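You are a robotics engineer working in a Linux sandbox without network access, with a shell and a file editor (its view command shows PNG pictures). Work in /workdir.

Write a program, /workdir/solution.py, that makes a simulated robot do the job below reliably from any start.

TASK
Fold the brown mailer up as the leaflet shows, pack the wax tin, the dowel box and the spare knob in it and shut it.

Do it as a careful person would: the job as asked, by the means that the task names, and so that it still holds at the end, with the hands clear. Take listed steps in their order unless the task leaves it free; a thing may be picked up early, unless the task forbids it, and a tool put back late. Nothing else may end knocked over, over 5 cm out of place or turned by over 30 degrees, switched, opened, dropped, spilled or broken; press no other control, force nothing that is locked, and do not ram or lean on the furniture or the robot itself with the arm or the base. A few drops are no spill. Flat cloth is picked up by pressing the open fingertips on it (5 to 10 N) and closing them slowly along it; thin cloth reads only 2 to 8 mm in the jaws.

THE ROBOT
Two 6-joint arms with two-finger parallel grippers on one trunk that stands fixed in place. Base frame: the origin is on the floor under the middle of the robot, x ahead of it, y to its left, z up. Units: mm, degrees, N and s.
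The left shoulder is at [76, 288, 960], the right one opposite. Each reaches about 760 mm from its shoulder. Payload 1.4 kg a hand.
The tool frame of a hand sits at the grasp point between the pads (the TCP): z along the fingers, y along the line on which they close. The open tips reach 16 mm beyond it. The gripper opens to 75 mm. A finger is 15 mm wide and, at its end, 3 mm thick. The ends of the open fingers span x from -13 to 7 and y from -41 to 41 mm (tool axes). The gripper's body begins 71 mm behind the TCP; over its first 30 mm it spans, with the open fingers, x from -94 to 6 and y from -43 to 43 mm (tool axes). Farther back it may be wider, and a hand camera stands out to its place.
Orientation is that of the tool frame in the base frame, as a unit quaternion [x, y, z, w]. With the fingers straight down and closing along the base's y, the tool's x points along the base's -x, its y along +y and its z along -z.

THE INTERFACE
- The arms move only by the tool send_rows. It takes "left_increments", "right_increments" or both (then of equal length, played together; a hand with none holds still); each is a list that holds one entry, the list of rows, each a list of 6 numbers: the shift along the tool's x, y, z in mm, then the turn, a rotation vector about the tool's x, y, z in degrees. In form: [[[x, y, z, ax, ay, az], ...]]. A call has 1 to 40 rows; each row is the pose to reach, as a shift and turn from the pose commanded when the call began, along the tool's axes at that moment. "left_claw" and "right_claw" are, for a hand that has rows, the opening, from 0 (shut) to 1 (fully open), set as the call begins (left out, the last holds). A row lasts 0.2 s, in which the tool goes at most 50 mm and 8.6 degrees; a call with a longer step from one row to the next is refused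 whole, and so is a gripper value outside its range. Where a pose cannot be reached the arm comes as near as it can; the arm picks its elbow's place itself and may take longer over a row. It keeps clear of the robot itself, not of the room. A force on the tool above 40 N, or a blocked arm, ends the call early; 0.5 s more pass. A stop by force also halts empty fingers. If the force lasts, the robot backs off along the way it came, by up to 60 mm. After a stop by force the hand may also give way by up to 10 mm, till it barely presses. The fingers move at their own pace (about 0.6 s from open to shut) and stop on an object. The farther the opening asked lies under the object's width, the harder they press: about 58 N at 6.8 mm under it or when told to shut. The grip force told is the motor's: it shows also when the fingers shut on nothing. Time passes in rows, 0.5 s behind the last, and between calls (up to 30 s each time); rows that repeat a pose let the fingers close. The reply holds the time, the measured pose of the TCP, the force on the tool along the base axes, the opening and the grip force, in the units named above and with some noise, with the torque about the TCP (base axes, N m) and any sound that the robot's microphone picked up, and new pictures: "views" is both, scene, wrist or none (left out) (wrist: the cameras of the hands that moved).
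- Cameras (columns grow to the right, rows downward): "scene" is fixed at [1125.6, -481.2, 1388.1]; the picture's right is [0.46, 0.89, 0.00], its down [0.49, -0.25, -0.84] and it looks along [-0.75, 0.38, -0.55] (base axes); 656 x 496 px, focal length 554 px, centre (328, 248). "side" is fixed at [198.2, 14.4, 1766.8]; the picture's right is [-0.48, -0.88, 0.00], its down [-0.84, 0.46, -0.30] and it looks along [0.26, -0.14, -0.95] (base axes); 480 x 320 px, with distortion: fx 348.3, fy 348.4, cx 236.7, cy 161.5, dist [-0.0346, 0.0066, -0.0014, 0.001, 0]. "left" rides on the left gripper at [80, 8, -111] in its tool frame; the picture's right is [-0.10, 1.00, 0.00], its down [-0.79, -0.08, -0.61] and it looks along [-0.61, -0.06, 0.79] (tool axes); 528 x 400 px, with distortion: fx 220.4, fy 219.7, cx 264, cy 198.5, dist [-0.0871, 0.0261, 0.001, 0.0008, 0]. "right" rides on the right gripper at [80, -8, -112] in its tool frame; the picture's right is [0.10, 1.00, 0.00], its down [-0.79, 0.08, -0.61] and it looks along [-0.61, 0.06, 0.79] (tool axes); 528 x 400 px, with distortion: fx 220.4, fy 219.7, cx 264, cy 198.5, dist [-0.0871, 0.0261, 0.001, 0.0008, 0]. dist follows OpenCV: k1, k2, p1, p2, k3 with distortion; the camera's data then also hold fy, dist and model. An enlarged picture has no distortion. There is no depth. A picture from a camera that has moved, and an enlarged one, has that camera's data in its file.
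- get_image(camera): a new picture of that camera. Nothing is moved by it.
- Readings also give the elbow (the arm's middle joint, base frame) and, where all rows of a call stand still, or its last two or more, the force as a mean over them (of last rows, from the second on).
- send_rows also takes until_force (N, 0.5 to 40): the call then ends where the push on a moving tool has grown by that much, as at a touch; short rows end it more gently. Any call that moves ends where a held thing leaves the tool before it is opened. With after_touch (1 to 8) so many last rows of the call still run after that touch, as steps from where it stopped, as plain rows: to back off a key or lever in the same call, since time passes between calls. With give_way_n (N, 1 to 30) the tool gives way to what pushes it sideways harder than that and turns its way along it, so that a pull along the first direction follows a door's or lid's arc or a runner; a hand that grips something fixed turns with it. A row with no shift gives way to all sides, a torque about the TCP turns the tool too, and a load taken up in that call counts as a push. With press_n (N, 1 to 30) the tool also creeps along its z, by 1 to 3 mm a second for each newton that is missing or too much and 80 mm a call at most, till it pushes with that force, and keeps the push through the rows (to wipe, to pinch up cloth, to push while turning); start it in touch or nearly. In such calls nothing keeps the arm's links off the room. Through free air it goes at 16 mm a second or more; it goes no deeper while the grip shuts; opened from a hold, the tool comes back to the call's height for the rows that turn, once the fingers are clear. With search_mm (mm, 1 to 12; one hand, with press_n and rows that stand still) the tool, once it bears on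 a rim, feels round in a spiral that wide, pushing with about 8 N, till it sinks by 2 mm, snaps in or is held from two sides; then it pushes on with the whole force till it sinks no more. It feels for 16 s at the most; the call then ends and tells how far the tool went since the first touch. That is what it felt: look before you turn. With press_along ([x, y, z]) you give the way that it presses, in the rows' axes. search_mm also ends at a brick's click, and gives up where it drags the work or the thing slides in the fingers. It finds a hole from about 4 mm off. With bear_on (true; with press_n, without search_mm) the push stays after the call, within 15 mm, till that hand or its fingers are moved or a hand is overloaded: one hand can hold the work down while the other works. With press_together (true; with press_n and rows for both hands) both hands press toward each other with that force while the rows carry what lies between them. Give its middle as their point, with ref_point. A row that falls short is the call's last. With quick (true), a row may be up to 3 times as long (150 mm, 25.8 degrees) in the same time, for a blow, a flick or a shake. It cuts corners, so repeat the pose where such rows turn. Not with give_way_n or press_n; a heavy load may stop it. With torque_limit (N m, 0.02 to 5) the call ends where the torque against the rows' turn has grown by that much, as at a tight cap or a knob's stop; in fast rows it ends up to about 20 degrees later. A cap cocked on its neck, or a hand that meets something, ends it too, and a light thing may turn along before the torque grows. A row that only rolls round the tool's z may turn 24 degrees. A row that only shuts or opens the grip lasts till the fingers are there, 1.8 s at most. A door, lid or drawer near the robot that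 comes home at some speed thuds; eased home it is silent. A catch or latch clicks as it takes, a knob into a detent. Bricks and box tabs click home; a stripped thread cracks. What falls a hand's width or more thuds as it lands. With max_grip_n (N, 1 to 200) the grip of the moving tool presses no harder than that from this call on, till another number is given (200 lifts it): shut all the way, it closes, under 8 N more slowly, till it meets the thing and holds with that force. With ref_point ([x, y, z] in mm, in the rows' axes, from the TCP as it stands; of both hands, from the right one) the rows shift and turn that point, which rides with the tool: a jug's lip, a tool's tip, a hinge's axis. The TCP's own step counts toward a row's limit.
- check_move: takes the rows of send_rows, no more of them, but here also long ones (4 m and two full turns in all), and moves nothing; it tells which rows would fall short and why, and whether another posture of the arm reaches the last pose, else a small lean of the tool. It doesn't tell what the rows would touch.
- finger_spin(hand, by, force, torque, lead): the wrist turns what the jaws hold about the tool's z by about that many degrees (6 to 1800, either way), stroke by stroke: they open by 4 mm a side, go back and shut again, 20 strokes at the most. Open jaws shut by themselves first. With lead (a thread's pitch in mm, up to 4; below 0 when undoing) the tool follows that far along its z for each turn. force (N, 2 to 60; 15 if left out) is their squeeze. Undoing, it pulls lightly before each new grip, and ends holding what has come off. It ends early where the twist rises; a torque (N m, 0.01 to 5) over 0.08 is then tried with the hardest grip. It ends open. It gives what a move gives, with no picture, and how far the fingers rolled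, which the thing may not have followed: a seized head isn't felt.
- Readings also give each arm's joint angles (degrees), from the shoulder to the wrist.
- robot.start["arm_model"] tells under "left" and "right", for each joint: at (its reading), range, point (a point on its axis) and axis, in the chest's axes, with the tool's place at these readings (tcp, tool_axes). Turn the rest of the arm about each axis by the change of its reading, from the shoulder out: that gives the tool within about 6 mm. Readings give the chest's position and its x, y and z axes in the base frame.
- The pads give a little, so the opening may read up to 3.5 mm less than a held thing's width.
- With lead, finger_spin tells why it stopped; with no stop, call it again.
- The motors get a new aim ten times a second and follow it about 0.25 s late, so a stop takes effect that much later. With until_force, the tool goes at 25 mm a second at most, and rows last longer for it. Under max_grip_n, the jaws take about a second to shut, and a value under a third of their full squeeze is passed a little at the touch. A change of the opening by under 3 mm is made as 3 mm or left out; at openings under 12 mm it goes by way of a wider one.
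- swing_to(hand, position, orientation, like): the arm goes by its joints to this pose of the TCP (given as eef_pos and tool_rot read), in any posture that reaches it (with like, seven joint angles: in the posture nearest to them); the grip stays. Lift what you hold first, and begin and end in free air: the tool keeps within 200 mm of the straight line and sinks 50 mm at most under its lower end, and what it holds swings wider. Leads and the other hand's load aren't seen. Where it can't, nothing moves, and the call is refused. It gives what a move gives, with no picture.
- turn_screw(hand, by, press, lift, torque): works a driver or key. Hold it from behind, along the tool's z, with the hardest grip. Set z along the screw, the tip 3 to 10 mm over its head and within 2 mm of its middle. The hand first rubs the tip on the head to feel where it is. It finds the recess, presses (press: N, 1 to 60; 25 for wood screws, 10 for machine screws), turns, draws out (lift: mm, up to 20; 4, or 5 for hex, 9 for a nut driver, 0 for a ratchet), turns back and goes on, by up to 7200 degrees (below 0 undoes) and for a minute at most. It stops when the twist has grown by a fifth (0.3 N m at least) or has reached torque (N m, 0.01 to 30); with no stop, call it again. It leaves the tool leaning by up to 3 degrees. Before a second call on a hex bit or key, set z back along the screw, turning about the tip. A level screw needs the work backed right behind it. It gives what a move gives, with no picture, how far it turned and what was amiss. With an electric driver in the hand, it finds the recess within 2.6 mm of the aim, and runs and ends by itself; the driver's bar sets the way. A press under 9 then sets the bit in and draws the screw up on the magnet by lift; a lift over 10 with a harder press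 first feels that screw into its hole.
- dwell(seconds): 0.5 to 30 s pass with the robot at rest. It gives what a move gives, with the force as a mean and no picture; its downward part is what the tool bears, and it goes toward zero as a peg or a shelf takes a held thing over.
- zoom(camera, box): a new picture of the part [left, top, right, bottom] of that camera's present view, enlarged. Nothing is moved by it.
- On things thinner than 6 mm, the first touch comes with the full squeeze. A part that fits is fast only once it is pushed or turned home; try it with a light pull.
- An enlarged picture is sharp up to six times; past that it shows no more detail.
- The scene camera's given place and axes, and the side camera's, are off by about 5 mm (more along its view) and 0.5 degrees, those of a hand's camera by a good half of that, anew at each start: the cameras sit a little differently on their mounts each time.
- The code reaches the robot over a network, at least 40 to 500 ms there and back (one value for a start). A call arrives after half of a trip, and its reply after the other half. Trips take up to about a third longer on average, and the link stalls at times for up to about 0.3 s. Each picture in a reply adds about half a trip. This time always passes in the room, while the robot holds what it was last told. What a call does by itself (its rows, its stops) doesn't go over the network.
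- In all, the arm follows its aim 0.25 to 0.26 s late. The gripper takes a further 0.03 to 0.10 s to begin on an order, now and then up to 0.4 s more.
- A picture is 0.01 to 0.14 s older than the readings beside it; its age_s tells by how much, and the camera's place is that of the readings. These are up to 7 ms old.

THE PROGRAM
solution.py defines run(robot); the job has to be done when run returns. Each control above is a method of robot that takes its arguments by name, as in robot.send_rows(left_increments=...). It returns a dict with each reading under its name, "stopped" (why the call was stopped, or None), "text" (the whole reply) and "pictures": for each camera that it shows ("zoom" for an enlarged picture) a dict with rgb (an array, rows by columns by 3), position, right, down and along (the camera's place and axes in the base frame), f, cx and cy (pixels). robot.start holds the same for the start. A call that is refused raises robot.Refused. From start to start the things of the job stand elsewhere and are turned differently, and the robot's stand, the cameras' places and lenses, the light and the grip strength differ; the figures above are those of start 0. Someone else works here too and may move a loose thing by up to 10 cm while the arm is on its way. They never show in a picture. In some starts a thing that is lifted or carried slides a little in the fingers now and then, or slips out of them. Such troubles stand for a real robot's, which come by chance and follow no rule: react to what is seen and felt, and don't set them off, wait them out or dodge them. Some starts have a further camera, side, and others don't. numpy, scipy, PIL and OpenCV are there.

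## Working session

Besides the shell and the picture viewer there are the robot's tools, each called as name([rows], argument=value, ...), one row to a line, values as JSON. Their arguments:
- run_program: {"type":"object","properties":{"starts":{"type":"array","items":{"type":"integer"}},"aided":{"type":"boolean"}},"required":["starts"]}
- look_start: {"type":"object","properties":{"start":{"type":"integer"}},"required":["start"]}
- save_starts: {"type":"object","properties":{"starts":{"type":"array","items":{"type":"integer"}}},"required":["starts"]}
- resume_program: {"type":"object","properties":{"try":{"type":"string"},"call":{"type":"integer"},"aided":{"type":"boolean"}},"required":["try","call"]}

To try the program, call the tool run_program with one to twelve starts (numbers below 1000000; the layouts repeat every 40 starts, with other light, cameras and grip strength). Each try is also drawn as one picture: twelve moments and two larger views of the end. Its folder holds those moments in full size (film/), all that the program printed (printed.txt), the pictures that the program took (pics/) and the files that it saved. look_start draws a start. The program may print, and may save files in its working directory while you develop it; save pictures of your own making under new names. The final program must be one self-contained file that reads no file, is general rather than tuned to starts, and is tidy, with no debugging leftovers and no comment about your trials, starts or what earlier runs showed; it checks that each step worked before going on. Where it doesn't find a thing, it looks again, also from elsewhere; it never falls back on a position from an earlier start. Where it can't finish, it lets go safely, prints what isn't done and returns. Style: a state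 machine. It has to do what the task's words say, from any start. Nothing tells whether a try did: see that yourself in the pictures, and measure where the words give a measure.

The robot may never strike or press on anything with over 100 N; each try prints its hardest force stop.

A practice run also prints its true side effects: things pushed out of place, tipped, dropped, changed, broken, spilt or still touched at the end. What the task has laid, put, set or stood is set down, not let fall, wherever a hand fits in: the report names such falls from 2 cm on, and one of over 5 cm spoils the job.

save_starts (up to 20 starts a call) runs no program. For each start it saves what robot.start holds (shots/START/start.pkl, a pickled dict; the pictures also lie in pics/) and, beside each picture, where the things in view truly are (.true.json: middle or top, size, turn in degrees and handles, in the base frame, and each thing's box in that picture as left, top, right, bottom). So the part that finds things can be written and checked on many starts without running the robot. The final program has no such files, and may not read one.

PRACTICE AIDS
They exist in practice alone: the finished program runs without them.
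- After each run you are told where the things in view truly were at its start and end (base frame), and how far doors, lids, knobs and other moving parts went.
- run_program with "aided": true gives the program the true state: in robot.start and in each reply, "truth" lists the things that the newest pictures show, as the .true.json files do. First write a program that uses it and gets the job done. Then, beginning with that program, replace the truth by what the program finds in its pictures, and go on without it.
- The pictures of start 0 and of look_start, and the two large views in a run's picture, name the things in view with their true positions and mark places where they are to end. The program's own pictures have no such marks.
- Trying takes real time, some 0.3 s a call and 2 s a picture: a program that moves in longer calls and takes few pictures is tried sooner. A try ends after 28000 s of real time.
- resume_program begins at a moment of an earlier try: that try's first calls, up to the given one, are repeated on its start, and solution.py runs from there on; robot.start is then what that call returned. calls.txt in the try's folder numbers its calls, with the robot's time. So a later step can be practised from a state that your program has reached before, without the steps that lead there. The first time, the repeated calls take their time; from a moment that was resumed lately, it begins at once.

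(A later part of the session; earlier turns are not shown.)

```bash
cd /workdir && cat src/24_things.py src/26_eyes.py dev/aid.py
```

```text
# ------------------------------------------------------------------ seeing the other things

TIN, DOWELS, KNOB = 'wax tin', 'dowel box', 'spare knob'


def patch(inside, outside, height):
    """Points and weights that score 1 where a colour fills the inside and is missing from the outside."""
    points = np.concatenate([inside, outside])
    return (np.c_[points, np.full(len(points), height)],
            np.r_[np.full(len(inside), 1 / len(inside)), np.full(len(outside), -1 / len(outside))])


def rings(*radii):
    return [(radius * cos(angle), radius * sin(angle)) for radius in radii for angle in range(0, 360, 30)]


def whiteness(sight):
    return ramp(-sight.tint, .05, .15) * ramp(sight.light, -.2, .3)


def marks(name, sight):
    """The colours that the top of a thing shows in this sight, and where it shows them."""
    if name == TIN:
        return [(sight, ramp(-sight.red, .14, .3), *patch(rings(15, 20), rings(26, 31), 20))]
    if name == KNOB:
        reddish = ramp(sight.red - .5 * sight.yellow, .08, .2)
        return [(sight, reddish, *patch(rings(7, 14), rings(20, 26), 16))]
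    lengthwise = np.linspace(-27, 27, 7)
    stripe, stripe_rim = grid(lengthwise, (12, 16)), np.r_[grid(lengthwise, (5, 23)), grid((-37, -33, 33, 37), (12, 16))]
    label, label_rim = grid(lengthwise, (-16, -5, 6)), np.r_[grid(lengthwise, (-23, 14)), grid((-34, 34), (-14, -5, 4))]
    return [(sight, ramp(-sight.yellow - sight.red, .3, .52), *patch(stripe, stripe_rim, 20)),
            (sight, whiteness(sight) / 2, *patch(label, label_rim, 20))]


def find_thing(name, sights, near=None, reach=130):
    """The thing's place, on the whole table or near a point, or None."""
    evidence = [mark for sight in sights for mark in marks(name, sight)]
    xs, ys = ((np.arange(170, 800, 7), np.arange(-600, 600, 7)) if near is None else
              (around(near[0], reach, 5), around(near[1], reach, 5)))
    place, _ = sweep(evidence, xs, ys, range(0, 360, 20) if name == DOWELS else [0])
    for reach, step in ((10, 2.5), (3, .75)):
        yaws = around(place.yaw, 2 * reach, 2 * step) if name == DOWELS else [0]
        place, score = sweep(evidence, around(place.origin[0], reach, step), around(place.origin[1], reach, step), yaws)
    return place if score > .45 else None


def bare_table(sight):
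    """1 where the sight shows the table, and -1 where it shows the floor or something else as grey."""
    return ((abs(sight.tint) < .08) & (sight.light > -.7)).astype(np.float32) - (sight.tint < GREY_TINT)


def find_edge(sights):
    """The x of the table's near edge."""
    ys = np.arange(-480, 481, 20)
    points, weights = patch(grid((4, 12, 24), ys), grid((-4, -12, -24), ys), 0)
    evidence = [(sight, bare_table(sight), points, weights) for sight in sights]
    return sweep(evidence, np.arange(120, 400, 2), [0], [0])[0].origin[0]


def on_leaflet(across, up):
    """Points on the leaflet, a white A3 card that leans back by 30 degrees."""
    return grid(across, up) @ vec((0, 1, 0), (sin(30), 0, cos(30)))


def find_leaflet(sights):
    """Points that cover the leaflet, which is told by its foot on the table; none if it isn't seen."""
    across = np.linspace(-195, 195, 11)
    face = on_leaflet(across, (6, 16, 40, 120))
    table = np.r_[grid((-22, -8), across, [0]), grid((0, 15), (-235, -222, 222, 235), [0])]
    points = np.r_[face, table]
    signs = np.r_[np.ones(len(face)), -np.ones(len(table))] / len(points)
    evidence = [(sight, whiteness(sight) - bare_table(sight).clip(0), points, signs) for sight in sights]
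    place, _ = sweep(evidence, np.arange(450, 950, 12), np.arange(-300, 300, 30), range(-25, 26, 5))
    x, y, _ = place.origin
    place, score = sweep(evidence, around(x, 15, 3), around(y, 40, 8), around(place.yaw, 6, 1.5))
    cover = on_leaflet(np.linspace(-215, 215, 19), np.linspace(0, 300, 13))
    return place.origin + cover @ place.axes.T if score > .4 else np.zeros((0, 3))


# ------------------------------------------------------------------ the cameras and their calibration

ARM_DOUBT = np.r_[[2] * 6, 4, 4, 4, 2, 2, 2, [1] * 6, 3, 3, 3, .4, .4, .4]  # as Arm.errors
STAND_DOUBT = np.r_[[1e-3] * 18, 5, 5, 9, .5, .5, .5]
ROUGH_SLACK = vec(10, 10, 10, 3, 3, 3)
SCATTER = vec(.4, .4, .4, .07, .07, .07)  # what is left of a camera's error when all of these are known

# A camera's place as it is given, and the hand that carries it.
Mount = namedtuple('Mount', 'camera position axes tcp tool sensitivity')
# A camera's place in the blank's frame as a picture shows it, and the root of the information on that.
Fix = namedtuple('Fix', 'mount position axes weight')


def leaning(camera, lean, sideways=0):
    """The hand leaned toward its camera; its jaws are level unless it also leans sideways."""
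    return spin(camera * Z) @ spin(lean * Y) @ spin(sideways * X) @ upright(0)


def viewpoint(target, distance, axes):
    """The aim from which a hand's camera sees the target past the fingers."""
    return Aim(target - axes @ (distance * vec(-sin(16), 0, cos(16)) + vec(80, 0, -127)), axes)


class Eyes:
    """Takes the pictures, and learns from the flat blank where the cameras and the hands truly are."""

    def __init__(self, rig):
        self.rig, self.tints = rig, {}
        self.stands = [camera for camera in rig.robot.start['pictures'] if camera not in HANDS]
        self.errors = {camera: np.zeros(24) for camera in self.stands}
        self.errors.update({hand: arm.errors for hand, arm in rig.arms.items()})

    def true_pose(self, mount):
        errors = self.errors[mount.camera]
        error = mount.sensitivity @ errors[:18]
        twist = spin(error[3:])
        return (mount.tcp + error[:3] + twist @ (mount.position - mount.tcp + mount.tool @ errors[18:21]),
                twist @ spin(mount.tool @ errors[21:]) @ mount.axes)

    def develop(self, camera, picture):
        sight = Sight(camera, picture, self.tints.get(camera))
        self.tints[camera] = sight.table_tint
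        carrier = ((*self.rig.read_pose(camera), self.rig.arms[camera].sensitivity(self.rig.joints(camera)))
                   if camera in HANDS else (sight.position, sight.axes, np.zeros((6, 18))))
        sight.mount = Mount(camera, sight.position, sight.axes, *carrier)
        sight.position, sight.axes = self.true_pose(sight.mount)
        return sight

    def take(self, camera):
        return self.develop(camera, self.rig.call('get_image', camera=camera)['pictures'][camera])

    def take_close(self, camera, points):
        """An enlarged picture of these points and their surroundings, or a whole one if they fill it."""
        lens = self.rig.robot.start['pictures'][camera]
        position, axes = lens['position'], np.array([lens['right'], lens['down'], lens['along']]).T
        if camera in HANDS:
            tcp, tool = self.rig.pose(camera)
            first = self.rig.read_pose(camera, self.rig.robot.start)
            position, axes = tcp + tool @ first[1].T @ (position - first[0]), tool @ first[1].T @ axes
        rays = (points - position) @ axes
        pixels = lens['f'] * rays[:, :2] / np.maximum(rays[:, 2:], 1) + (lens['cx'], lens['cy'])
        margin, size = 55 * lens['f'] / np.median(rays[:, 2]), vec(*lens['rgb'].shape[1::-1])
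        low, high = np.clip(pixels.min(0) - margin, 0, size), np.clip(pixels.max(0) + margin, 0, size)
        if (high - low).min() < 30 or ((high - low) / size).max() > .85:
            return self.take(camera)
        reply = self.rig.call('zoom', camera=camera, box=[int(edge) for edge in (*low, *high)])
        return self.develop(camera, reply['pictures']['zoom'])

    @staticmethod
    def fix(blank, sight, turn):
        """Where the sight's camera is, told by the blank's outline; None if that isn't clear."""
        blank = copy.deepcopy(blank)
        if turn:
            aim_roughly(blank, sight, turn)
        information = fit(blank, [sight], doubt(.01, .01), ROUGH_SLACK, (20, 12, 8, 5, 3, 2, 2))[-6:, -6:]
        votes, _ = agreement(blank, [sight])
        if len(votes) < 50 or votes.mean() < .5:
            return None
        scatter = np.linalg.inv(information + 1e-6 * np.eye(6)) + np.diag(SCATTER ** 2)
        return Fix(sight.mount, blank.box.local(sight.position), blank.box.axes.T @ sight.axes,
                   np.linalg.inv(np.linalg.cholesky(scatter)))

    def adjust(self, blank, fixes):
        """Finds the errors, and the blank's place, that explain the fixes. Returns how far off each stays."""
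        cameras = list(self.errors)
        prior = np.concatenate([[1e-4] * 3] + [(ARM_DOUBT if camera in HANDS else STAND_DOUBT) ** -2.
                                               for camera in cameras])
        for turn in range(6):
            known = np.concatenate([np.zeros(3), *self.errors.values()])
            information, pull, misses = np.diag(prior), -prior * known, []
            for fix in fixes:
                mount, box = fix.mount, blank.box
                position, axes = self.true_pose(mount)
                miss = fix.weight @ np.r_[box.at(*fix.position) - position, turn_of(box.axes @ fix.axes @ axes.T)]
                lever, slopes = np.eye(6), np.zeros((6, len(prior)))
                lever[:3, 3:] = -skew(position - mount.tcp) * RAD
                slopes[:2, :2], slopes[:, 2] = -np.eye(2), -np.r_[np.cross(Z, position - box.origin) * RAD, Z]
                first = 3 + 24 * cameras.index(mount.camera)
                slopes[:, first:first + 24] = np.c_[lever @ mount.sensitivity, block_diag(mount.tool, mount.tool)]
                slopes = fix.weight @ slopes
                misses.append(np.linalg.norm(miss))
                trust = 1 / (1 + (misses[-1] / 4) ** 2) if turn > 1 else 1
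                information += trust * slopes.T @ slopes
                pull += trust * slopes.T @ miss
            step = np.linalg.solve(information, pull)
            blank.state[:3] += step[:3]
            for errors, change in zip(self.errors.values(), step[3:].reshape(-1, 24)):
                errors += change
        return np.array(misses)


def tour(rig, hand, target, count=17):
    """Views of the target from postures of the arm that are as unlike each other as can be, in a handy order."""
    aims, postures = [], []
    for camera, lean, sideways, distance in grid(np.arange(55, 200, 18), (-10, 8, 26, 42), (-24, 0, 24), (235, 330)):
        aim = viewpoint(target, distance, leaning(camera * OUTWARD[hand], lean, sideways))
        (q,), margin = rig.postures(hand, [aim])
        middles, radii = rig.arms[hand].balls(q, OPEN)
        if (margin > 14 and (middles[:, 2] - radii).min() > TABLE + 45
                and rig.room(hand, q, OPEN, rig.obstacles).min() > 40):
            aims.append(aim)
            postures.append(q)
    apart = cdist(postures, postures)
    chosen = [int(np.argmin(cdist([rig.joints(hand)], postures)))]
    while len(chosen) < min(count, len(aims)):
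        chosen.append(int(np.argmax(apart[chosen].min(0))))
    order = [chosen.pop(0)]
    while chosen:
        order.append(chosen.pop(np.argmin(apart[order[-1], chosen])))
    return [aims[k] for k in order]


# ================= dev overlay
import sys, pickle, os, time
np.set_printoptions(precision=1, suppress=True, linewidth=220)
LOG = open('log.txt', 'w')
_print = print
def log(*a): _print(*a, file=LOG, flush=True)
def print(*a): _print(*a); log('>>', *a)
NAMES={FRONT:'front wall',BACK:'back wall',LID:'lid',TUCK:'tuck flap'}
for _n,_s in (('right',1),('left',-1)):
    for _k,_v in ((FRONT_EAR,'front ear'),(BACK_EAR,'back ear'),(WING,'lid wing'),(OUTER,'outer wall'),(TOP,'wall top'),(INNER,'inner wall')): NAMES[_k,_s]=_n+' '+_v
SH={k:''.join(w[0] for w in v.split()) if ' ' in v else v for k,v in NAMES.items()}
class Dev:
    fine = 1.5; chunk = 4; focus = lambda job: job.mailer.points(); n = 0; truth = {}; said = {}; film = ''; verbose = True; job = None; t0 = time.time(); looks = 0; pics = []; override = True; stop = None; offset = None; shown = {}
_call, _play = Rig.call, Rig.play
def take(r):
    for t in r.get('truth') or []: Dev.truth[t['name'].replace('brown mailer ', '')] = dict(t, n=Dev.n)
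def call(s, control, **k):
    r = _call(s, control, **k); Dev.n += 1; take(r)
    if control == 'send_rows':
        x = [l[:110] for l in r['text'].split('\n') if l and not l.startswith(('left_', 'right_', 'chest', 'clock', 'left joints', 'right joints', 'stops so', 'stopped'))]
        if x or r['stopped']: log('   text', Dev.n, (r['stopped'] or '')[:150], *x)
    return r
def changes():
    m = Dev.truth.get('brown mailer'); out = '%d,%d,%d' % (*m['centre'][:2], m['yaw']) if m else ''
    for k, n in NAMES.items():
        t = Dev.truth.get(n)
        if t and abs(t['now']-Dev.said.get(n, 0)) > Dev.fine: out += ' %s=%.1f' % (SH[k], t['now']); Dev.said[n] = t['now']
    return out
def shoot(s):
    for c in Dev.film.split():
        take = Dev.job.eyes.develop; Dev.job.eyes.develop = lambda c, p: cv2.imwrite('f%d_%s.jpg' % (Dev.n, c), p['rgb'][..., ::-1])
        try: Dev.job.eyes.take_close(c, Dev.focus(Dev.job))
        finally: del Dev.job.eyes.develop
def play(s, rows, o):
    f = sys._getframe(1); last = ''; all_rows = rows
    while f.f_code.co_name in ('move', 'go', 'grip', 'insist', 'shift', 'swing', 'swing_apart', 'park', 'press_down', 'lift_off', 'back_off', 'let_go', 'take_front'): last = f.f_code.co_name; f = f.f_back
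    tag = '%s.%s' % (f.f_code.co_name[:10], last)
    if Dev.film and len(rows) > Dev.chunk and last not in ('swing', 'park', 'swing_apart') and o.get('max_grip_n') is None:
        for k in range(0, len(rows), Dev.chunk):
            _play(s, rows[k:k + Dev.chunk], o)
            if k + Dev.chunk < len(rows):
                shoot(s); log('  .', Dev.n, ' ', *['%s w%.0f %s F%s' % (h[0], s.width(h), Dev.job.mailer.box.local(s.here(h, s.goal[h].point).at).round().astype(int), s.force(h).round().astype(int)) for h in rows[0]], changes())
        rows = []; hands = [h for h in HANDS if h + '_increments' in o]
    else: hands = list(rows[0])
    try: rows and _play(s, rows, o)
    finally:
        for h in hands: dump('moves', (Dev.n, tag, h, s.joints(h), s.read_pose(h), s.sent[h], s.goal[h].force, [r[h] for r in all_rows[-6:]], s.force(h), h in s.adrift))
        if last not in ('swing', 'park', 'swing_apart'):
            shoot(s)
            log('  .', Dev.n, tag, *['%s w%.0f e%s F%s' % (h[0], s.width(h), (s.here(h, s.goal[h].point).at-s.goal[h].at).round().astype(int), s.force(h).round().astype(int)) for h in hands], changes() if Dev.film else '')
Rig.call, Rig.play = call, play
def pack_sight(s):
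    return dict(camera=s.camera, picture={k: (cv2.imencode('.png', v)[1] if k == 'rgb' else v) for k, v in s.picture.items()}, tint=s.table_tint, pose=s.first, mount=tuple(s.mount))
_develop = Eyes.develop
def develop(self, camera, picture):
    s = _develop(self, camera, picture); s.picture = picture; s.first = (s.position, s.axes); s.n = Dev.n
    if not Dev.job.edge: dump('cal', dict(sight=pack_sight(s), truth=Dev.truth))
    return s
Eyes.develop = develop
def dump(name, x):
    with open(name + '.pkl', 'ab') as f: pickle.dump(x, f)
_accept = Job.accept
def accept(job, mailer, reach):
    before, unsure, t0 = mailer.state.copy(), dict(job.unsure), time.time(); global track
    _track = track; got = []
    def tr(*a): got.append(_track(*a)); return got[0]
    track = tr
    try: ok = _accept(job, mailer, reach)
    finally: track = _track
    first = min(s.n for s in job.sights); Dev.looks += 1
    fresh = {n: t for n, t in Dev.truth.items() if t['n'] >= first}
    dump('looks', dict(k=Dev.looks, n=Dev.n, before=before, unsure=unsure, reach=reach, after=mailer.state.copy(), truth=Dev.truth, fresh=list(fresh), sights=[pack_sight(s) for s in job.sights], offset=Dev.offset))
    out = 'LOOK %d n%d t%d q%.2f %.0f,%.0f,%.1f' % (Dev.looks, Dev.n, job.rig.reading['clock'], got[0], *mailer.state[:3])
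    if 'brown mailer' in fresh:
        t = fresh['brown mailer']; true = vec(*t['centre'][:2], t['yaw']); d = mailer.state[:3] - true; d[2] = wrap(d[2])
        if Dev.offset is None and ok: Dev.offset = d.copy(); out += ' offset%s' % d
        d = d - (Dev.offset if Dev.offset is not None else 0); out += ' d%s' % d
        if Dev.override and (np.abs(d).max() > 7 or not ok) and not t.get('tilt'): mailer.state[:3] -= d; out += ' POSE!'
    for k, n in NAMES.items():
        if n in fresh:
            now = fresh[n]['now']; e = mailer[k] - now
            if abs(e) > 4 or abs(now - Dev.shown.get(k, 0)) > 3: out += ' %s=%.0f%+.0f' % (SH[k], now, e); Dev.shown[k] = now
            if Dev.override and (abs(e) > 9 or not ok): mailer[k] = now; out += '!'
        elif k in unsure or abs(mailer[k] - Dev.shown.get(k, 0)) > 3: out += ' %s~%.0f' % (SH[k], mailer[k]); Dev.shown[k] = mailer[k]
    if Dev.override and 'brown mailer' in fresh and not fresh['brown mailer'].get('tilt'): job.mailer, job.unsure, ok = mailer, {}, True; job.note_obstacles()
    log(out, '(%.0fs)' % (time.time() - t0)); return ok
Job.accept = accept
_find_thing = find_thing
def find_thing(name, sights, *a):
    p = _find_thing(name, sights, *a); t = Dev.truth.get(name)
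    dump('things', dict(name=name, args=a, truth=t, sights=[pack_sight(s) for s in sights]))
    log('  thing', name, len(sights), p and '%.0f,%.0f,%.0f' % (*p.origin[:2], p.yaw), *([p.origin[:2] - t['centre'][:2] - (Dev.offset[:2] if Dev.offset is not None else 0), 'yaw%.0f' % wrap(p.yaw - t['yaw']) if name == DOWELS else ''] if p and t else [t and t['centre']])); return p
find_thing.__name__ = 'find_thing'
STATES = 'survey calibrate clear align pry raise_front raise_back turn square_front ears sides pack wings tuck shut'.split()
def snapshot(job):
    r = job.rig
    return dict(sent=r.sent, goal={h: tuple(g) for h, g in r.goal.items()}, reading={k: v for k, v in r.reading.items() if k not in ('pictures', 'text', 'truth')}, errors=job.eyes.errors, tints=job.eyes.tints, state=job.mailer.state, edge=job.edge, leaflet=job.leaflet, things={n: (*p.origin[:2], p.yaw) for n, p in job.things.items()}, packed=job.packed, clicked=job.clicked, unsure=job.unsure, tries=job.tries, dev=(Dev.truth, Dev.offset, Dev.looks, Dev.shown))
def wrap_state(name):
    f = getattr(Job, name)
    def g(job):
        if Dev.stop and name in Dev.stop.split(): dump('state', (Dev.n, name, snapshot(job))); raise Stuck('go on (dev stop at %s %d)' % (name, Dev.n))
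        if getattr(Dev, 'last', None) != Dev.n: dump('state', (Dev.n, name, snapshot(job))); Dev.last = Dev.n
        n = Dev.n
        try: return f(job)
        finally:
            if Dev.n > n: log('STATE %s %d..%d t%d real%d' % (name, n, Dev.n, job.rig.reading['clock'], time.time() - Dev.t0))
            if name == 'calibrate' and job.edge:
                m = job.eyes.adjust(job.mailer, job.fixes); log('cal edge', job.edge, Counter(f.mount.camera for f in job.fixes), 'miss', np.percentile(m, (50, 90, 100)))
    g.__name__ = name; setattr(Job, name, g)
for _n in STATES:
    if hasattr(Job, _n): wrap_state(_n)
def begin(robot):
    take(robot.start); Dev.job = Job(robot); return Dev.job
def resume(robot, run, n):
    with open(f'/workdir/runs/{run}/state.pkl', 'rb') as f:
        while True:
            k, name, x = pickle.load(f)
            if k == n: break
    first = pickle.load(open(f'/workdir/runs/{run}/start.pkl', 'rb')); now = dict(robot.start); robot.start.update(first); Dev.n = n
    pickle.dump(first, open('start.pkl', 'wb'))
    job = Dev.job = Job(robot); r = job.rig; r.reading = x['reading']; r.sent, r.goal = x['sent'], {h: Aim(*g) for h, g in x['goal'].items()}
    for c, e in x['errors'].items(): job.eyes.errors[c][:] = e
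    job.eyes.tints, job.mailer.state, job.edge, job.packed, job.unsure, job.tries = x['tints'], x['state'], x['edge'], x['packed'], x['unsure'], x['tries']
    job.clicked = x.get('clicked', set()); r.adrift = set(); job.leaflet = x['leaflet']; job.things = {k: Place(*p) for k, p in x['things'].items()}; Dev.truth, Dev.offset, Dev.looks, Dev.shown = x['dev']; job.note_obstacles()
    job.survey = getattr(job, name); return job
def guard(f):
    def g(robot):
        if robot.start.get('clock', 1) == 0: pickle.dump(dict(robot.start), open('start.pkl', 'wb'))
        try: f(robot)
        except Exception as e:
            import traceback; log(''.join('%s:%d ' % (t.name, t.lineno) for t in traceback.extract_tb(e.__traceback__)), repr(e))
        log('END n%d t%d real%d' % (Dev.n, Dev.job.rig.reading['clock'], time.time() - Dev.t0))
    return g
def filmed(name, film='side', chunk=40):
    f = globals()[name]
    def g(*a, **k):
        old = Dev.film, Dev.chunk; Dev.film, Dev.chunk = film if film in Dev.job.eyes.stands or ' ' in film else 'scene', chunk
        try: return f(*a, **k)
        finally: Dev.film, Dev.chunk = old
    globals()[name] = g
```

```bash
cd /workdir && sed -n 1,270p src/30_steps.py
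```

```text
# ------------------------------------------------------------------ folding

PRY_X = 30  # where along the front wall the first fold is made
HUB = (0, 46)  # the middle of the flat blank
SPOTS = [(side * x, y) for side in (1, -1) for x, y in (
    (180, 28), (180, -28), (124, 0), (115, 80), (115, -80), (55, -82), (60, 82), (105, 178), (45, 242), (60, 150),
    (60, 0))]
HOVER = 45  # the height from which fingertips come down on the flat blank
SETTING = 8  # seconds for which a crease is held, to take its set
HOLD_X, HOLD_LEAN = 56, 20  # where the helping hand holds the front wall, and how it leans
GRIP_DEPTH = 28  # how far from its crease the fingertips hold the front wall


def side_of(box, hand):
    """The sign of the mailer's x on this hand's side of the robot."""
    return 1 if box.axes[1, 0] * OUTWARD[hand] > 0 else -1


def bearing(side, degrees):
    """A bearing that is given for the mailer's +x side, mirrored to this side."""
    return degrees if side > 0 else 180 - degrees


def on_front(box, x, angle, side, lean=0, crease=(-56, .8), force=np.zeros(3), depth=GRIP_DEPTH):
    """The hand in the plane of the front wall, when that stands at this angle."""
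    return Aim(box.at(x, crease[0] - depth * cos(angle), crease[1] + depth * sin(angle)),
               box.hand(side * lean, angle - 90, bearing(side, 0)), force)


def take_front(rig, hand, box, x, angle, lean=0):
    """Pinches the front wall from above, sets it upright and tells how high it is held."""
    side = side_of(box, hand)
    for slant in (angle, (angle + 90) / 2, 90):
        astride = on_front(box, x, angle, side, lean, depth=GRIP_DEPTH + 2)
        astride = astride._replace(axes=on_front(box, x, slant, side, lean).axes)
        above = astride._replace(at=astride.at - 65 * astride.axes[:, 2])
        if rig.reaches(hand, [above, astride]) > 6 and (above.at - 180 * above.axes[:, 2])[0] > 190:
            break
    rig.swing(hand, above._replace(at=above.at + 15 * Z), 55)
    rig.go(hand, above, astride)
    rig.grip(hand, 0)
    rig.go(hand, on_front(box, x, 90, side, lean), on_front(box, x, 90, side, lean, force=8 * Z), hold=1)
    depth = box.local(rig.here(hand).at)[2] - .8
    rig.goal[hand] = on_front(box, x, 90, side, lean, depth=depth)
    return depth


def let_go(rig, hand, width=25):
    """Opens the jaws and draws the fingers up and back."""
    if rig.goal[hand].force.any():
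        rig.shift(hand, Z)
    rig.grip(hand, width, hold=2)
    rig.shift(hand, 65 * unit(Z - rig.goal[hand].axes[:, 2]))


def press_down(rig, hand, at, axes, width, force=14, height=90):
    rig.swing(hand, Aim(at + height * Z, axes), width)
    rig.go(hand, *[Aim(at + gap * Z, axes) for gap in (20, 9, 4, 0)], Aim(at, axes, force * Z))


def lift_off(rig, hand, height=90):
    rig.go(hand, rig.goal[hand]._replace(force=np.zeros(3)),
           rig.goal[hand]._replace(at=rig.goal[hand].at + height * Z, force=np.zeros(3)))


def drag(rig, places, touches, press=10):
    """Slides the flat blank through these places under a fingertip of each hand."""
    ways = {}
    for hand, (spot, axes) in touches.items():
        points = [place.at(*spot, 1.6) for place in places]
        steps = np.diff(points, axis=0)
        ways[hand] = [Aim(point, axes, press * (Z - .55 * step / max(np.linalg.norm(step), 2)))
                      for point, step in zip(points[1:], steps)] + [Aim(points[-1], axes, press * Z)]
        press_down(rig, hand, points[0], axes, 0, press, HOVER)
    rig.move(ways, step=15)
    rig.move({hand: [way[-1]._replace(force=np.zeros(3)), Aim(way[-1].at + HOVER * Z, way[-1].axes)]
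              for hand, way in ways.items()})


# A fingertip on a spot of the blank, and the balls that hold its arm at some places of a slide.
Touch = namedtuple('Touch', 'spot axes middles radii')


def touch_at(rig, hand, spot, places, edge):
    """A way for the hand to stay on that spot of the blank through these places, or None."""
    track = np.array([place.at(*spot) for place in places])
    if track[:, 0].min() < max(edge + 18, 205) or (track[:, 1] * OUTWARD[hand]).min() < -160:
        return None
    for camera, lean in ((125, 0), (125, 15), (100, 10), (150, 22)):
        axes = leaning(camera * OUTWARD[hand], lean)
        postures, margin = rig.postures(hand, [Aim(at, axes) for at in (*track, *(track[[0, -1]] + HOVER * Z))])
        if margin > 9 and min(rig.room(hand, q, 0, rig.obstacles[rig.obstacles[:, 2] > TABLE + 15]).min()
                              for q in postures) > 12:
            middles, radii = zip(*[rig.arms[hand].balls(q, 0) for q in postures])
            return Touch(spot, axes, middles, radii[0])
    return None


def plan_drag(rig, box, goal, edge):
    """The longest slide toward the goal for which both hands find a spot on the blank."""
    turn = wrap(goal.yaw - box.yaw)
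    for share in (1, .7, .5, .35, .2):
        swept = turn * share
        if abs(swept) > 70:
            continue
        hub = goal.at(*HUB)
        if abs(turn) > 30:
            hub[0] = edge + 110
        first = box.at(*HUB)
        places = between(box, placed(HUB, first + (hub - first) * min(1, 1.5 * share), box.yaw + 1.1 * swept), HUB)
        some = places[::max(1, len(places) // 3)] + places[-1:]
        left, right = ([touch for spot in SPOTS if (touch := touch_at(rig, hand, spot, some, edge))] for hand in HANDS)
        pairs = [(np.linalg.norm(np.subtract(a.spot, b.spot)), a, b) for a in left for b in right
                 if all((cdist(*middles) - a.radii - b.radii[:, None]).min() > 25
                        for middles in zip(b.middles, a.middles))]
        apart, a, b = max(pairs, key=lambda pair: pair[0], default=(0, None, None))
        if apart > 250:
            return places, {LEFT: a[:2], RIGHT: b[:2]}
    raise Trouble('the hands find no hold on the blank')


def between(start, end, spot=(0, 0)):
    """Places from start to end, over which that spot of the mailer goes straight."""
    turn, first, last = wrap(end.yaw - start.yaw), start.at(*spot), end.at(*spot)
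    count = 2 + int(max(abs(turn) / 6, np.linalg.norm(last - first) / 15))
    return [placed(spot, first + (last - first) * share, start.yaw + turn * share)
            for share in np.linspace(0, 1, count)]


def placed(spot, at, yaw):
    """The place that has this spot of the mailer at that point."""
    return Place(*(at[:2] - (spin(yaw * Z) @ vec(*spot, 0))[:2]), yaw)


def pry_front(rig, hand, box):
    """Clamps the flat front wall between its crease and its edge and levers the edge up."""
    side = side_of(box, hand)
    tilted = lambda lean: box.hand(0, lean, bearing(side, 0))
    press_down(rig, hand, box.at(side * PRY_X, -74, .8), tilted(-2), OPEN, 24)
    rig.grip(hand, 0, force=14, hold=5)
    inner = vec(0, -side * rig.width(hand) / 2, 16)
    pivot = rig.here(hand, inner).at * vec(1, 1, 0) + box.at(0, 0, 1.6) * Z
    for lean in (0, 10, 17, 24, 31, 40):
        rig.go(hand, Aim(pivot, tilted(lean), 28 * Z, inner), turn=4)
        if rig.width(hand) < 40:
            break
    rig.go(hand, Aim(pivot + 12 * Z, tilted(lean), point=inner), width=OPEN)
    rig.go(hand, Aim(box.at(side * PRY_X, -80, 60), tilted(0)))


def push_front_up(rig, hand, box):
    """One finger holds the base down while the other pushes the half raised wall over."""
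    side = side_of(box, hand)
    tilted = lambda lean: box.hand(0, lean, bearing(side, 0))
    press_down(rig, hand, box.at(side * PRY_X, -74, .8), tilted(0), OPEN, 21)
    rig.grip(hand, 0, force=7, hold=5)
    inner = vec(0, -side * rig.width(hand) / 2, 16)
    pivot = rig.here(hand, inner).at * vec(1, 1, 0) + box.at(0, 0, 1.6) * Z
    rig.go(hand, *[Aim(pivot, tilted(lean), 24 * Z, inner) for lean in (2, 25)], turn=4)
    rig.go(hand, Aim(pivot, tilted(38), 24 * Z, inner), max_grip_n=16, width=0, turn=4, hold=4)
    tip = rig.here(hand).at
    rig.go(hand, Aim(tip + 3 * Z, tilted(38)), Aim(tip + 3 * Z, tilted(0)))
    rig.go(hand, Aim(tip + box.along(0, -6, 20), tilted(0)), width=45)
    lift_off(rig, hand, 50)


def fold_back(rig, hand, box, depth):
    """Tips the base, by the held front wall, over the back wall and down again."""
    side, helper = side_of(box, hand), OTHER[hand]

    def tipped(base, wall, press=0., spring=0., away=0.):
        crease = 56 - away - 112 * cos(min(base, 130)), .8 + 112 * sin(base)
        return on_front(box, side * PRY_X, wall, side, crease=crease, depth=depth,
                        force=box.axes @ spin(-base * X) @ vec(0, -press, -spring))

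    press_down(rig, helper, box.at(-side * 72, 94, 1.6), box.hand(-side * 38, 25, bearing(-side, 0)), 0, 14)
    rig.go(hand, tipped(15, 90, 0, 1), tipped(30, 90, 0, 1), tipped(45, 90, 1, 2), tipped(60, 90, 3, 3),
           tipped(75, 90, 5, 3), tipped(90, 93, 8, 3), tipped(107, 102, 10, 3))
    spring = 3
    for _ in range(2):
        spring += rig.insist(hand, box.along(0, sin(107), cos(107)))
        depth -= (rig.here(hand).at - rig.goal[hand].at) @ rig.goal[hand].axes[:, 2]
        rig.go(hand, tipped(107, 102, 10, spring))
    pin = rig.goal[helper]._replace(force=np.zeros(3))
    rig.go(helper, *[pin._replace(at=pin.at + box.along(-side * out, back, up))
                     for out, back, up in ((0, 0, 0), (10, 5, 20), (130, 30, 60), (250, 30, 120))])
    rig.park(helper)
    for base, wall, press in ((118, 112, 8), (130, 120, 5), (140, 125, 3), (146, 127, 2)):
        rig.go(hand, tipped(base, wall, press, spring))
        spring += rig.insist(hand, box.along(0, sin(base), cos(base)))
    rig.dwell(2.5 * SETTING)
    rig.go(hand, *[tipped(base, wall, away=away) for base, wall, away in (
        (135, 125, 0), (120, 120, 10), (105, 112, 25), (90, 105, 45), (70, 105, 45), (50, 105, 45), (35, 105, 30),
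        (18, 105, 12), (0, 110, 0), (0, 90, 0))])


def carry(rig, hand, box, to):
    """Slides the mailer by the held front wall toward another place, and tells where it has got to."""
    aim = rig.goal[hand]
    at, axes = box.local(aim.at) + 2.5 * Z, box.axes.T @ aim.axes
    rig.go(hand, *[Aim(place.at(*at), place.axes @ axes) for place in between(box, to)[1:]])
    return placed(at[:2], rig.here(hand).at, to.yaw)


def pin_side(rig, hand, box):
    """Holds the flat side panel on this hand's side down."""
    side = side_of(box, hand)
    press_down(rig, hand, box.at(side * 168, -3, 1.6), box.hand(side * 35, 0, bearing(side, 0)), OPEN, 18)


def crease_front(rig, hand, box, angle, peak=149):
    """Pushes the front wall well over, so that it springs back to upright."""
    side = side_of(box, hand)
    inward = lambda wall: box.along(0, sin(wall), cos(wall))

    def outside(wall, push=0.):
        return Aim(box.at(side * 26, -56 - 38 * cos(wall), .8 + 38 * sin(wall)) - 4.5 * inward(wall),
                   box.hand(side * 18, np.interp(wall, (50, 110), (-22, -5)), bearing(side, 0)), -push * inward(wall))

    way = [outside(wall, np.interp(wall, (angle, angle + 50), (0, 4.5))) for wall in np.linspace(angle, peak, 10)]
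    before = way[0]._replace(at=way[0].at + box.along(0, -26))
    rig.swing(hand, before._replace(at=before.at + 70 * Z), 0)
    rig.go(hand, before, *way)
    for _ in range(2):
        rig.insist(hand, inward(peak))
    rig.dwell(SETTING)
    rig.go(hand, outside(130), outside(110), outside(90), outside(75), outside(75)._replace(at=outside(75).at + 70 * Z))


def fold_ear(rig, hand, box, end, wall):
    """Hooks a finger behind the ear at this end (+1 is the back) and pushes it well round.

    At the back the jaws stand open, which keeps the hand's body in front of the lid's wing.
    """
    side = side_of(box, hand)
    width, forward = (60, 10) if end > 0 else (0, 0)

    def behind(angle, reach=39, gap=3, height=23):
        crease = 56 + height * cos(wall) / sin(wall)
        at = box.at(side * (93.4 + reach * cos(angle) + gap * sin(angle)),
                    end * (crease - reach * sin(angle) + gap * cos(angle)), height)
        axes = box.hand(side * np.interp(angle, (20, 90), (48, 43)), -forward, bearing(side, 0))
        return Aim(at, axes, point=vec(0, -side * width / 2, 16))

    hook = behind(0, 37, 15)
    beside = hook._replace(at=hook.at + box.along(side * 40, 0, 5))
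    rig.swing(hand, beside._replace(at=beside.at + box.along(side * 10, -end * 10, 45)), width)
    rig.go(hand, beside, hook, *[behind(angle) for angle in np.linspace(10, 152, 10)])
    rig.dwell(SETTING)
    rig.go(hand, *[behind(angle) for angle in (125, 105, 85, 65)],
           behind(65)._replace(at=behind(65).at + box.along(side * 60, 0, 30)))


def hold_front(rig, hand, box, angle):
    """Takes the front wall near this hand's end of it, out of the other hand's way."""
    return take_front(rig, hand, box, side_of(box, hand) * HOLD_X, angle, HOLD_LEAN)


def holding(box, hand, depth, angle):
    side = side_of(box, hand)
    return on_front(box, side * HOLD_X, angle, side, HOLD_LEAN, depth=depth)


def hold_back_upright(rig, hand, box, wall):
    """Pinches the back ear on this hand's side and turns the back wall upright by it."""
    side, crease = side_of(box, hand), box.at(0, 56, .8)

    def turned(aim, by):
```

```bash
cd /workdir && sed -n 270,520p src/30_steps.py
```

```text
    def turned(aim, by):
        turn = spin(box.along(by, 0))
        return Aim(crease + turn @ (aim.at - crease), turn @ aim.axes)

    astride = lambda y, z: turned(Aim(box.at(side * 93.4, y, z), box.hand(0, -44, bearing(side, -90))), wall - 90)
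    rig.swing(hand, astride(0, 95), 40)
    rig.go(hand, astride(12, 62), astride(28, 24), hold=1)
    rig.grip(hand, 0)
    held = rig.here(hand)
    rig.go(hand, *[turned(held, by) for by in np.linspace(0, 88.5 - wall, 4)], hold=1)


def on_side(box, hand, y=-5, z=91, press=0):
    """The hand astride the side wall or above it, with the lowest corner of its fingertips at y, z."""
    side = side_of(box, hand)
    return Aim(box.at(side * 93.4, y, z), box.hand(0, -38, bearing(side, -90)), press * Z, vec(6, 0, 16))


def hold_side(rig, hand, box):
    """Stands the fingertips on the base and clamps both ears, or the finished wall, on this hand's side."""
    astride = partial(on_side, box, hand)
    rig.swing(hand, astride(), 44)
    rig.go(hand, astride(0, 60), astride(8, 22))
    rig.go(hand, astride(8, 9), astride(8, 4), astride(8, 1.6), astride(8, 1.6, 4), width=16, hold=2)
    rig.grip(hand, 0)
    rig.go(hand, astride(8, 1.6, 8))


def at_side(box, hand, x, z, outward, offset, forward=34):
    """The hand at the side wall, leaning outward, with the point that lies so far toward its inner finger at x, z."""
    side = side_of(box, hand)
    return Aim(box.at(side * x, -14, z), box.hand(side * outward, -forward, bearing(side, -90)),
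               point=vec(0, side * offset, 16))


def raise_side(rig, hand, box):
    """The other hand tips the mailer, and this one gets under the flat side panel and pushes it up and over."""
    side, helper, tip = side_of(box, hand), OTHER[hand], partial(at_side, box, hand)
    level = rig.goal[helper]
    edge, roll = box.at(-side * 95.7, 0), spin(box.along(0, -side * 24))
    rig.swing(hand, tip(235, 110, 62, 0, 10), 0)
    rig.go(helper, level._replace(at=edge + roll @ (level.at - edge), axes=roll @ level.axes))
    rig.go(hand, tip(225, 50, 65, 0, 10), tip(152, 44, 65, 0, 12))
    rig.move({hand: [tip(134, 42, 60, 0, 20)], helper: [level]})
    rig.go(hand, tip(122, 48, 50, 0, 28), tip(112, 56, 40, 0))
    rig.go(hand, tip(108, 64, 35, 15), tip(101, 76, 30, 15), width=30)
    rig.go(hand, tip(87, 78, 27, 15), tip(76, 70, 25, 15), tip(71, 57, 22, 15), step=12)


def raise_side_again(rig, hand, box):
    """One finger pushes the half rolled side wall upright, and the other creases its top and presses it inward."""
    side, tip = side_of(box, hand), partial(at_side, box, hand)

    def on_top(z, press=0):
        return Aim(box.at(side * 90.5, -28, z), tip(0, 0, 52, 0, 18).axes, press * box.along(side * .15, 0, 1),
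                   vec(0, side * 16, 2))

    rig.swing(hand, tip(190, 90, 55, -23, 20), 46)
    rig.go(hand, tip(175, 30, 55, -23, 20), tip(130, 30, 55, -23, 26), tip(100, 37, 52, -23, 26), step=15)
    rig.go(hand, on_top(72), on_top(57), width=32, step=6)
    rig.go(hand, on_top(56, 27), hold=4)
    rig.go(hand, on_top(58), on_top(66), step=6)
    rig.go(hand, tip(71, 57, 22, 15), width=30, step=6, turn=4)


def latch_side(rig, hand, box):
    """Presses the inner wall down and pinches it home. Tells whether its tabs were heard to go in."""
    tip, clicks = partial(at_side, box, hand), rig.clicks
    rig.go(hand, tip(70, 42, 10, 15), tip(70, 24, 0, 15), tip(74, 12, 0, 15), step=10)
    rig.go(hand, tip(93, 12, 0, 0), width=0, step=4, hold=3, max_grip_n=200)
    for grip in (12, 8, 5):
        if rig.clicks < clicks + 2:
            rig.go(hand, tip(93, 10, 0, 0)._replace(force=16 * Z), width=0, hold=4, max_grip_n=grip)
    let_go(rig, hand)
    return rig.clicks > clicks


# ------------------------------------------------------------------ packing

LOW, OVER_WALLS = 34, 78  # the heights at which things are carried
ACROSS = {TIN: 52, DOWELS: 38, KNOB: 34}  # the width by which each thing is gripped
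BERTHS = {KNOB: (-2, -22, 20), TIN: (-36, 13, 35), DOWELS: (43, -2, 29)}  # x, y and the hand's lean


# A way to hold a thing: the hand, the bearing of its camera, its lean and the thing's width in its jaws.
Grasp = namedtuple('Grasp', 'hand camera lean across')


def body(name, place):
    """Points on the rim of the thing's top."""
    rim = grid((-30, -15, 0, 15, 30), (-19, 0, 19)) if name == DOWELS else rings(ACROSS[name] / 2)
    return np.array([place.at(x, y, 20) for x, y in rim])


def over(at, grasp, height):
    return Aim(vec(*at[:2], TABLE + height), leaning(grasp.camera, grasp.lean))


def ease(rig, at, grasp, obstacles):
    """How freely the hand gets at a thing in this way: the least of its margins, in degrees and mm."""
    postures, margin = rig.postures(grasp.hand, [over(at, grasp, 6), over(at, grasp, OVER_WALLS)])
    if margin < 3:
        return margin - 100
    middles, radii = rig.arms[grasp.hand].balls(postures[0], OPEN)
    above = (middles[:, 2] - radii)[len(FINGER_BALLS) * 2:].min() - TABLE
    return min(margin, above, *[rig.room(grasp.hand, q, OPEN, obstacles).min() + 5 for q in postures], 25)


def best_grasp(rig, name, place, obstacles, leans, endwise=False):
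    """The easiest way to take the thing with one of these leans, the first of them preferred, and its ease."""
    hand = LEFT if place.origin[1] > 0 else RIGHT
    if name == DOWELS:
        ways = [(place.yaw + turn, 60 if turn % 180 else 38) for turn in range(0, 360, 90 if endwise else 180)]
    else:
        ways = [(camera * OUTWARD[hand], ACROSS[name]) for camera in range(45, 230, 15)]
    grasps = [Grasp(hand, camera, lean, across) for camera, across in ways for lean in leans]
    eases = [ease(rig, place.origin, grasp, obstacles) for grasp in grasps]
    best = np.argmax([value - abs(grasp.lean - leans[0]) / 8 - abs(wrap(grasp.camera - 150 * OUTWARD[hand])) / 30
                      for grasp, value in zip(grasps, eases)])
    return grasps[best], eases[best]


def pick_up(rig, at, grasp):
    """Takes the thing under the hand and lifts it."""
    rig.go(grasp.hand, over(at, grasp, LOW - 6), over(at, grasp, 6), step=15)
    rig.grip(grasp.hand, 0, 14, hold=5)
    if abs(rig.width(grasp.hand) + 1 - grasp.across) > 7:
        raise Trouble('the jaws missed the thing')
    rig.loaded.add(grasp.hand)
    rig.go(grasp.hand, over(at, grasp, LOW))


def set_down(rig, at, grasp):
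    """Lowers the held thing onto the point under it and lets go."""
    hand, floor = grasp.hand, at[2] - TABLE
    if rig.width(hand) < grasp.across - 12:
        raise Trouble('the thing has slipped out of the jaws')
    rig.go(hand, over(at, grasp, rig.goal[hand].at[2] - TABLE), over(at, grasp, floor + 13), over(at, grasp, floor + 5))
    rig.loaded.discard(hand)
    rig.grip(hand, grasp.across + 8, hold=2)
    rig.go(hand, over(at, grasp, OVER_WALLS))


# ------------------------------------------------------------------ shutting

def on_lid(box, tilt, x, along, inward=0.):
    """A point beside the lid, which is that far on its way from upright to shut."""
    return box.at(x, 55.5 - along * sin(tilt) - inward * cos(tilt), 54.9 + along * cos(tilt) - inward * sin(tilt))


def on_tuck(box, hand, tilt, lean, press=0., shear=0., reach=26, x=45):
    """The hand astride the tuck flap, which leans forward by that much."""
    side = side_of(box, hand)
    return Aim(on_lid(box, tilt, side * x, 109.5) + box.along(0, -reach * sin(lean), reach * cos(lean)),
               box.axes @ spin(lean * X) @ spin(side * 34 * Y) @ upright(bearing(side, 0)),
               box.along(0, -press * sin(tilt) - shear * cos(tilt), press * cos(tilt) - shear * sin(tilt)))


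def take_tuck(rig, hand, box, lid, tilt=0):
    """Pinches the tuck flap and holds the mailer down by it, with the lid upright."""
    lean = max(lid, 0)
    rig.swing(hand, on_tuck(box, hand, lid, lean + 12, reach=45, x=150), 60)
    rig.go(hand, on_tuck(box, hand, lid, lean + 5, reach=35, x=100), on_tuck(box, hand, lid, lean))
    rig.grip(hand, 0)
    rig.go(hand, on_tuck(box, hand, tilt, tilt, 4))


def leave_tuck(rig, hand, box):
    rig.go(hand, on_tuck(box, hand, 0, 0), width=40, hold=2)
    rig.go(hand, on_tuck(box, hand, 0, 5, reach=35, x=100), on_tuck(box, hand, 0, 15, reach=45, x=170))


def fold_wing(rig, hand, box, peak=150):
    """Pushes the wing on this hand's side well round, so that it springs back to square."""
    side, helper = side_of(box, hand), OTHER[hand]

    def behind(angle, reach=33, gap=3, push=0.):
        at = on_lid(box, 0, side * (87.4 + reach * cos(angle) + gap * sin(angle)), 76,
                    reach * sin(angle) - gap * cos(angle))
        heading = np.interp(angle, (60, 150), (0, 30))
        return Aim(at, box.axes @ spin(-side * heading * Z) @ spin(side * 60 * Y) @ upright(bearing(side, 0)),
                   push * box.along(side * sin(angle), cos(angle)))

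    rig.swing(hand, behind(0, 95, 22), 0)
    held = rig.goal[helper]
    way = [behind(angle, push=min(3, 1 + angle / 60)) for angle in np.linspace(10, peak, 10)]
    rig.go(hand, behind(0, 33, 22))
    rig.move({hand: way, helper: [held._replace(force=held.force - aim.force) for aim in way]}, step=15)
    rig.dwell(SETTING)
    rig.move({hand: [behind(angle) for angle in (130, 110, 90, 70)] + [behind(70, 33, 60)], helper: [held]})


def crease_tuck(rig, hand, box):
    """Turns the held tuck flap forward, and then the lid a little."""
    helper = OTHER[hand]
    take_front(rig, helper, box, side_of(box, helper) * 62, 88, 32)
    rig.go(helper, rig.goal[helper]._replace(force=6 * Z))
    rig.go(hand, *[on_tuck(box, hand, -.62 * lean, lean, 0, .5 + lean / 60) for lean in np.linspace(12, 74, 7)])
    rig.dwell(SETTING)
    rig.go(hand, *[on_tuck(box, hand, tilt, lean) for tilt, lean in ((-25, 70), (-8, 64), (10, 64), (2, 66))])
    rig.go(hand, width=30, hold=2)
    rig.shift(hand, box.along(side_of(box, hand) * 110, -10, 5))
    let_go(rig, helper)


def tuck_in(rig, hand, box, lid, tuck):
    """Draws the lid down with one finger on it and one on its flap, which goes in behind the front wall.

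    The other hand stands behind the mailer and keeps it from sliding off.
    """
    side, helper, width = side_of(box, hand), OTHER[hand], 50

    def astride(tilt, angle, gap=1., drag=0., reach=30, x=18):
        at = on_lid(box, tilt, side * x, 109.5 + reach * cos(angle) + gap * sin(angle),
                    reach * sin(angle) - gap * cos(angle))
        push = max(0, angle - tuck + 8) / 18 * (gap < 5)
        return Aim(at, box.hand(side * 35, min(0, 50 - tilt), bearing(side, 0)),
                   box.axes @ spin((tilt + angle) * X) @ vec(0, push, -drag), vec(5, side * width / 2, 16))

    def on_top(tilt, along, lean, opening=width, press=2.):
        return Aim(on_lid(box, tilt, side * 18, along, -1), box.hand(side * 35, -lean, bearing(side, 0)), press * Z,
                   vec(5, -side * opening / 2, 16))

    def backing(x, y, z, force=np.zeros(3)):
        return Aim(box.at(-side * x, y, z), box.hand(-side * 52, 20 if x < 100 else 8, bearing(-side, 0)), force)

    rig.swing(hand, astride(lid, tuck, 30, x=170), width)
    rig.go(hand, astride(lid, tuck, 25), astride(lid, tuck),
           *[astride(tilt, tuck + tilt / 5) for tilt in np.linspace(lid + 8, 47, 4)], step=15)
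    rig.swing(helper, backing(150, 80, 72), 0)
    rig.go(helper, backing(40, 72, 60), backing(12, 68, 44), backing(12, 59, 44))
    way = [astride(tilt, angle, drag=drag) for tilt, angle, drag in (
        (47, 85, .2), (48, 98, .5), (50, 108, .8), (53, 114, 1), (60, 114, 1.3), (67, 114, 1.3), (74, 112, 1.3))]
    for part in (way[:2], way[2:4], way[4:]):
        rig.move({hand: part, helper: [backing(12, 59, 44, -aim.force * vec(1, 1, 0)) for aim in part]}, step=8, hold=1)
    rig.move({hand: [on_top(77, 62, 14), on_top(81, 62, 3)], helper: [backing(12, 60, 44)]}, step=8, turn=4)
    rig.go(helper, backing(12, 66, 44), backing(150, 80, 72))
    rig.go(hand, on_top(83, 76, 0, OPEN), on_top(90, 78, 0, OPEN), on_top(90, 78, 0, OPEN, 12), width=OPEN, step=8)
    rig.dwell(3)
    lift_off(rig, hand)
```

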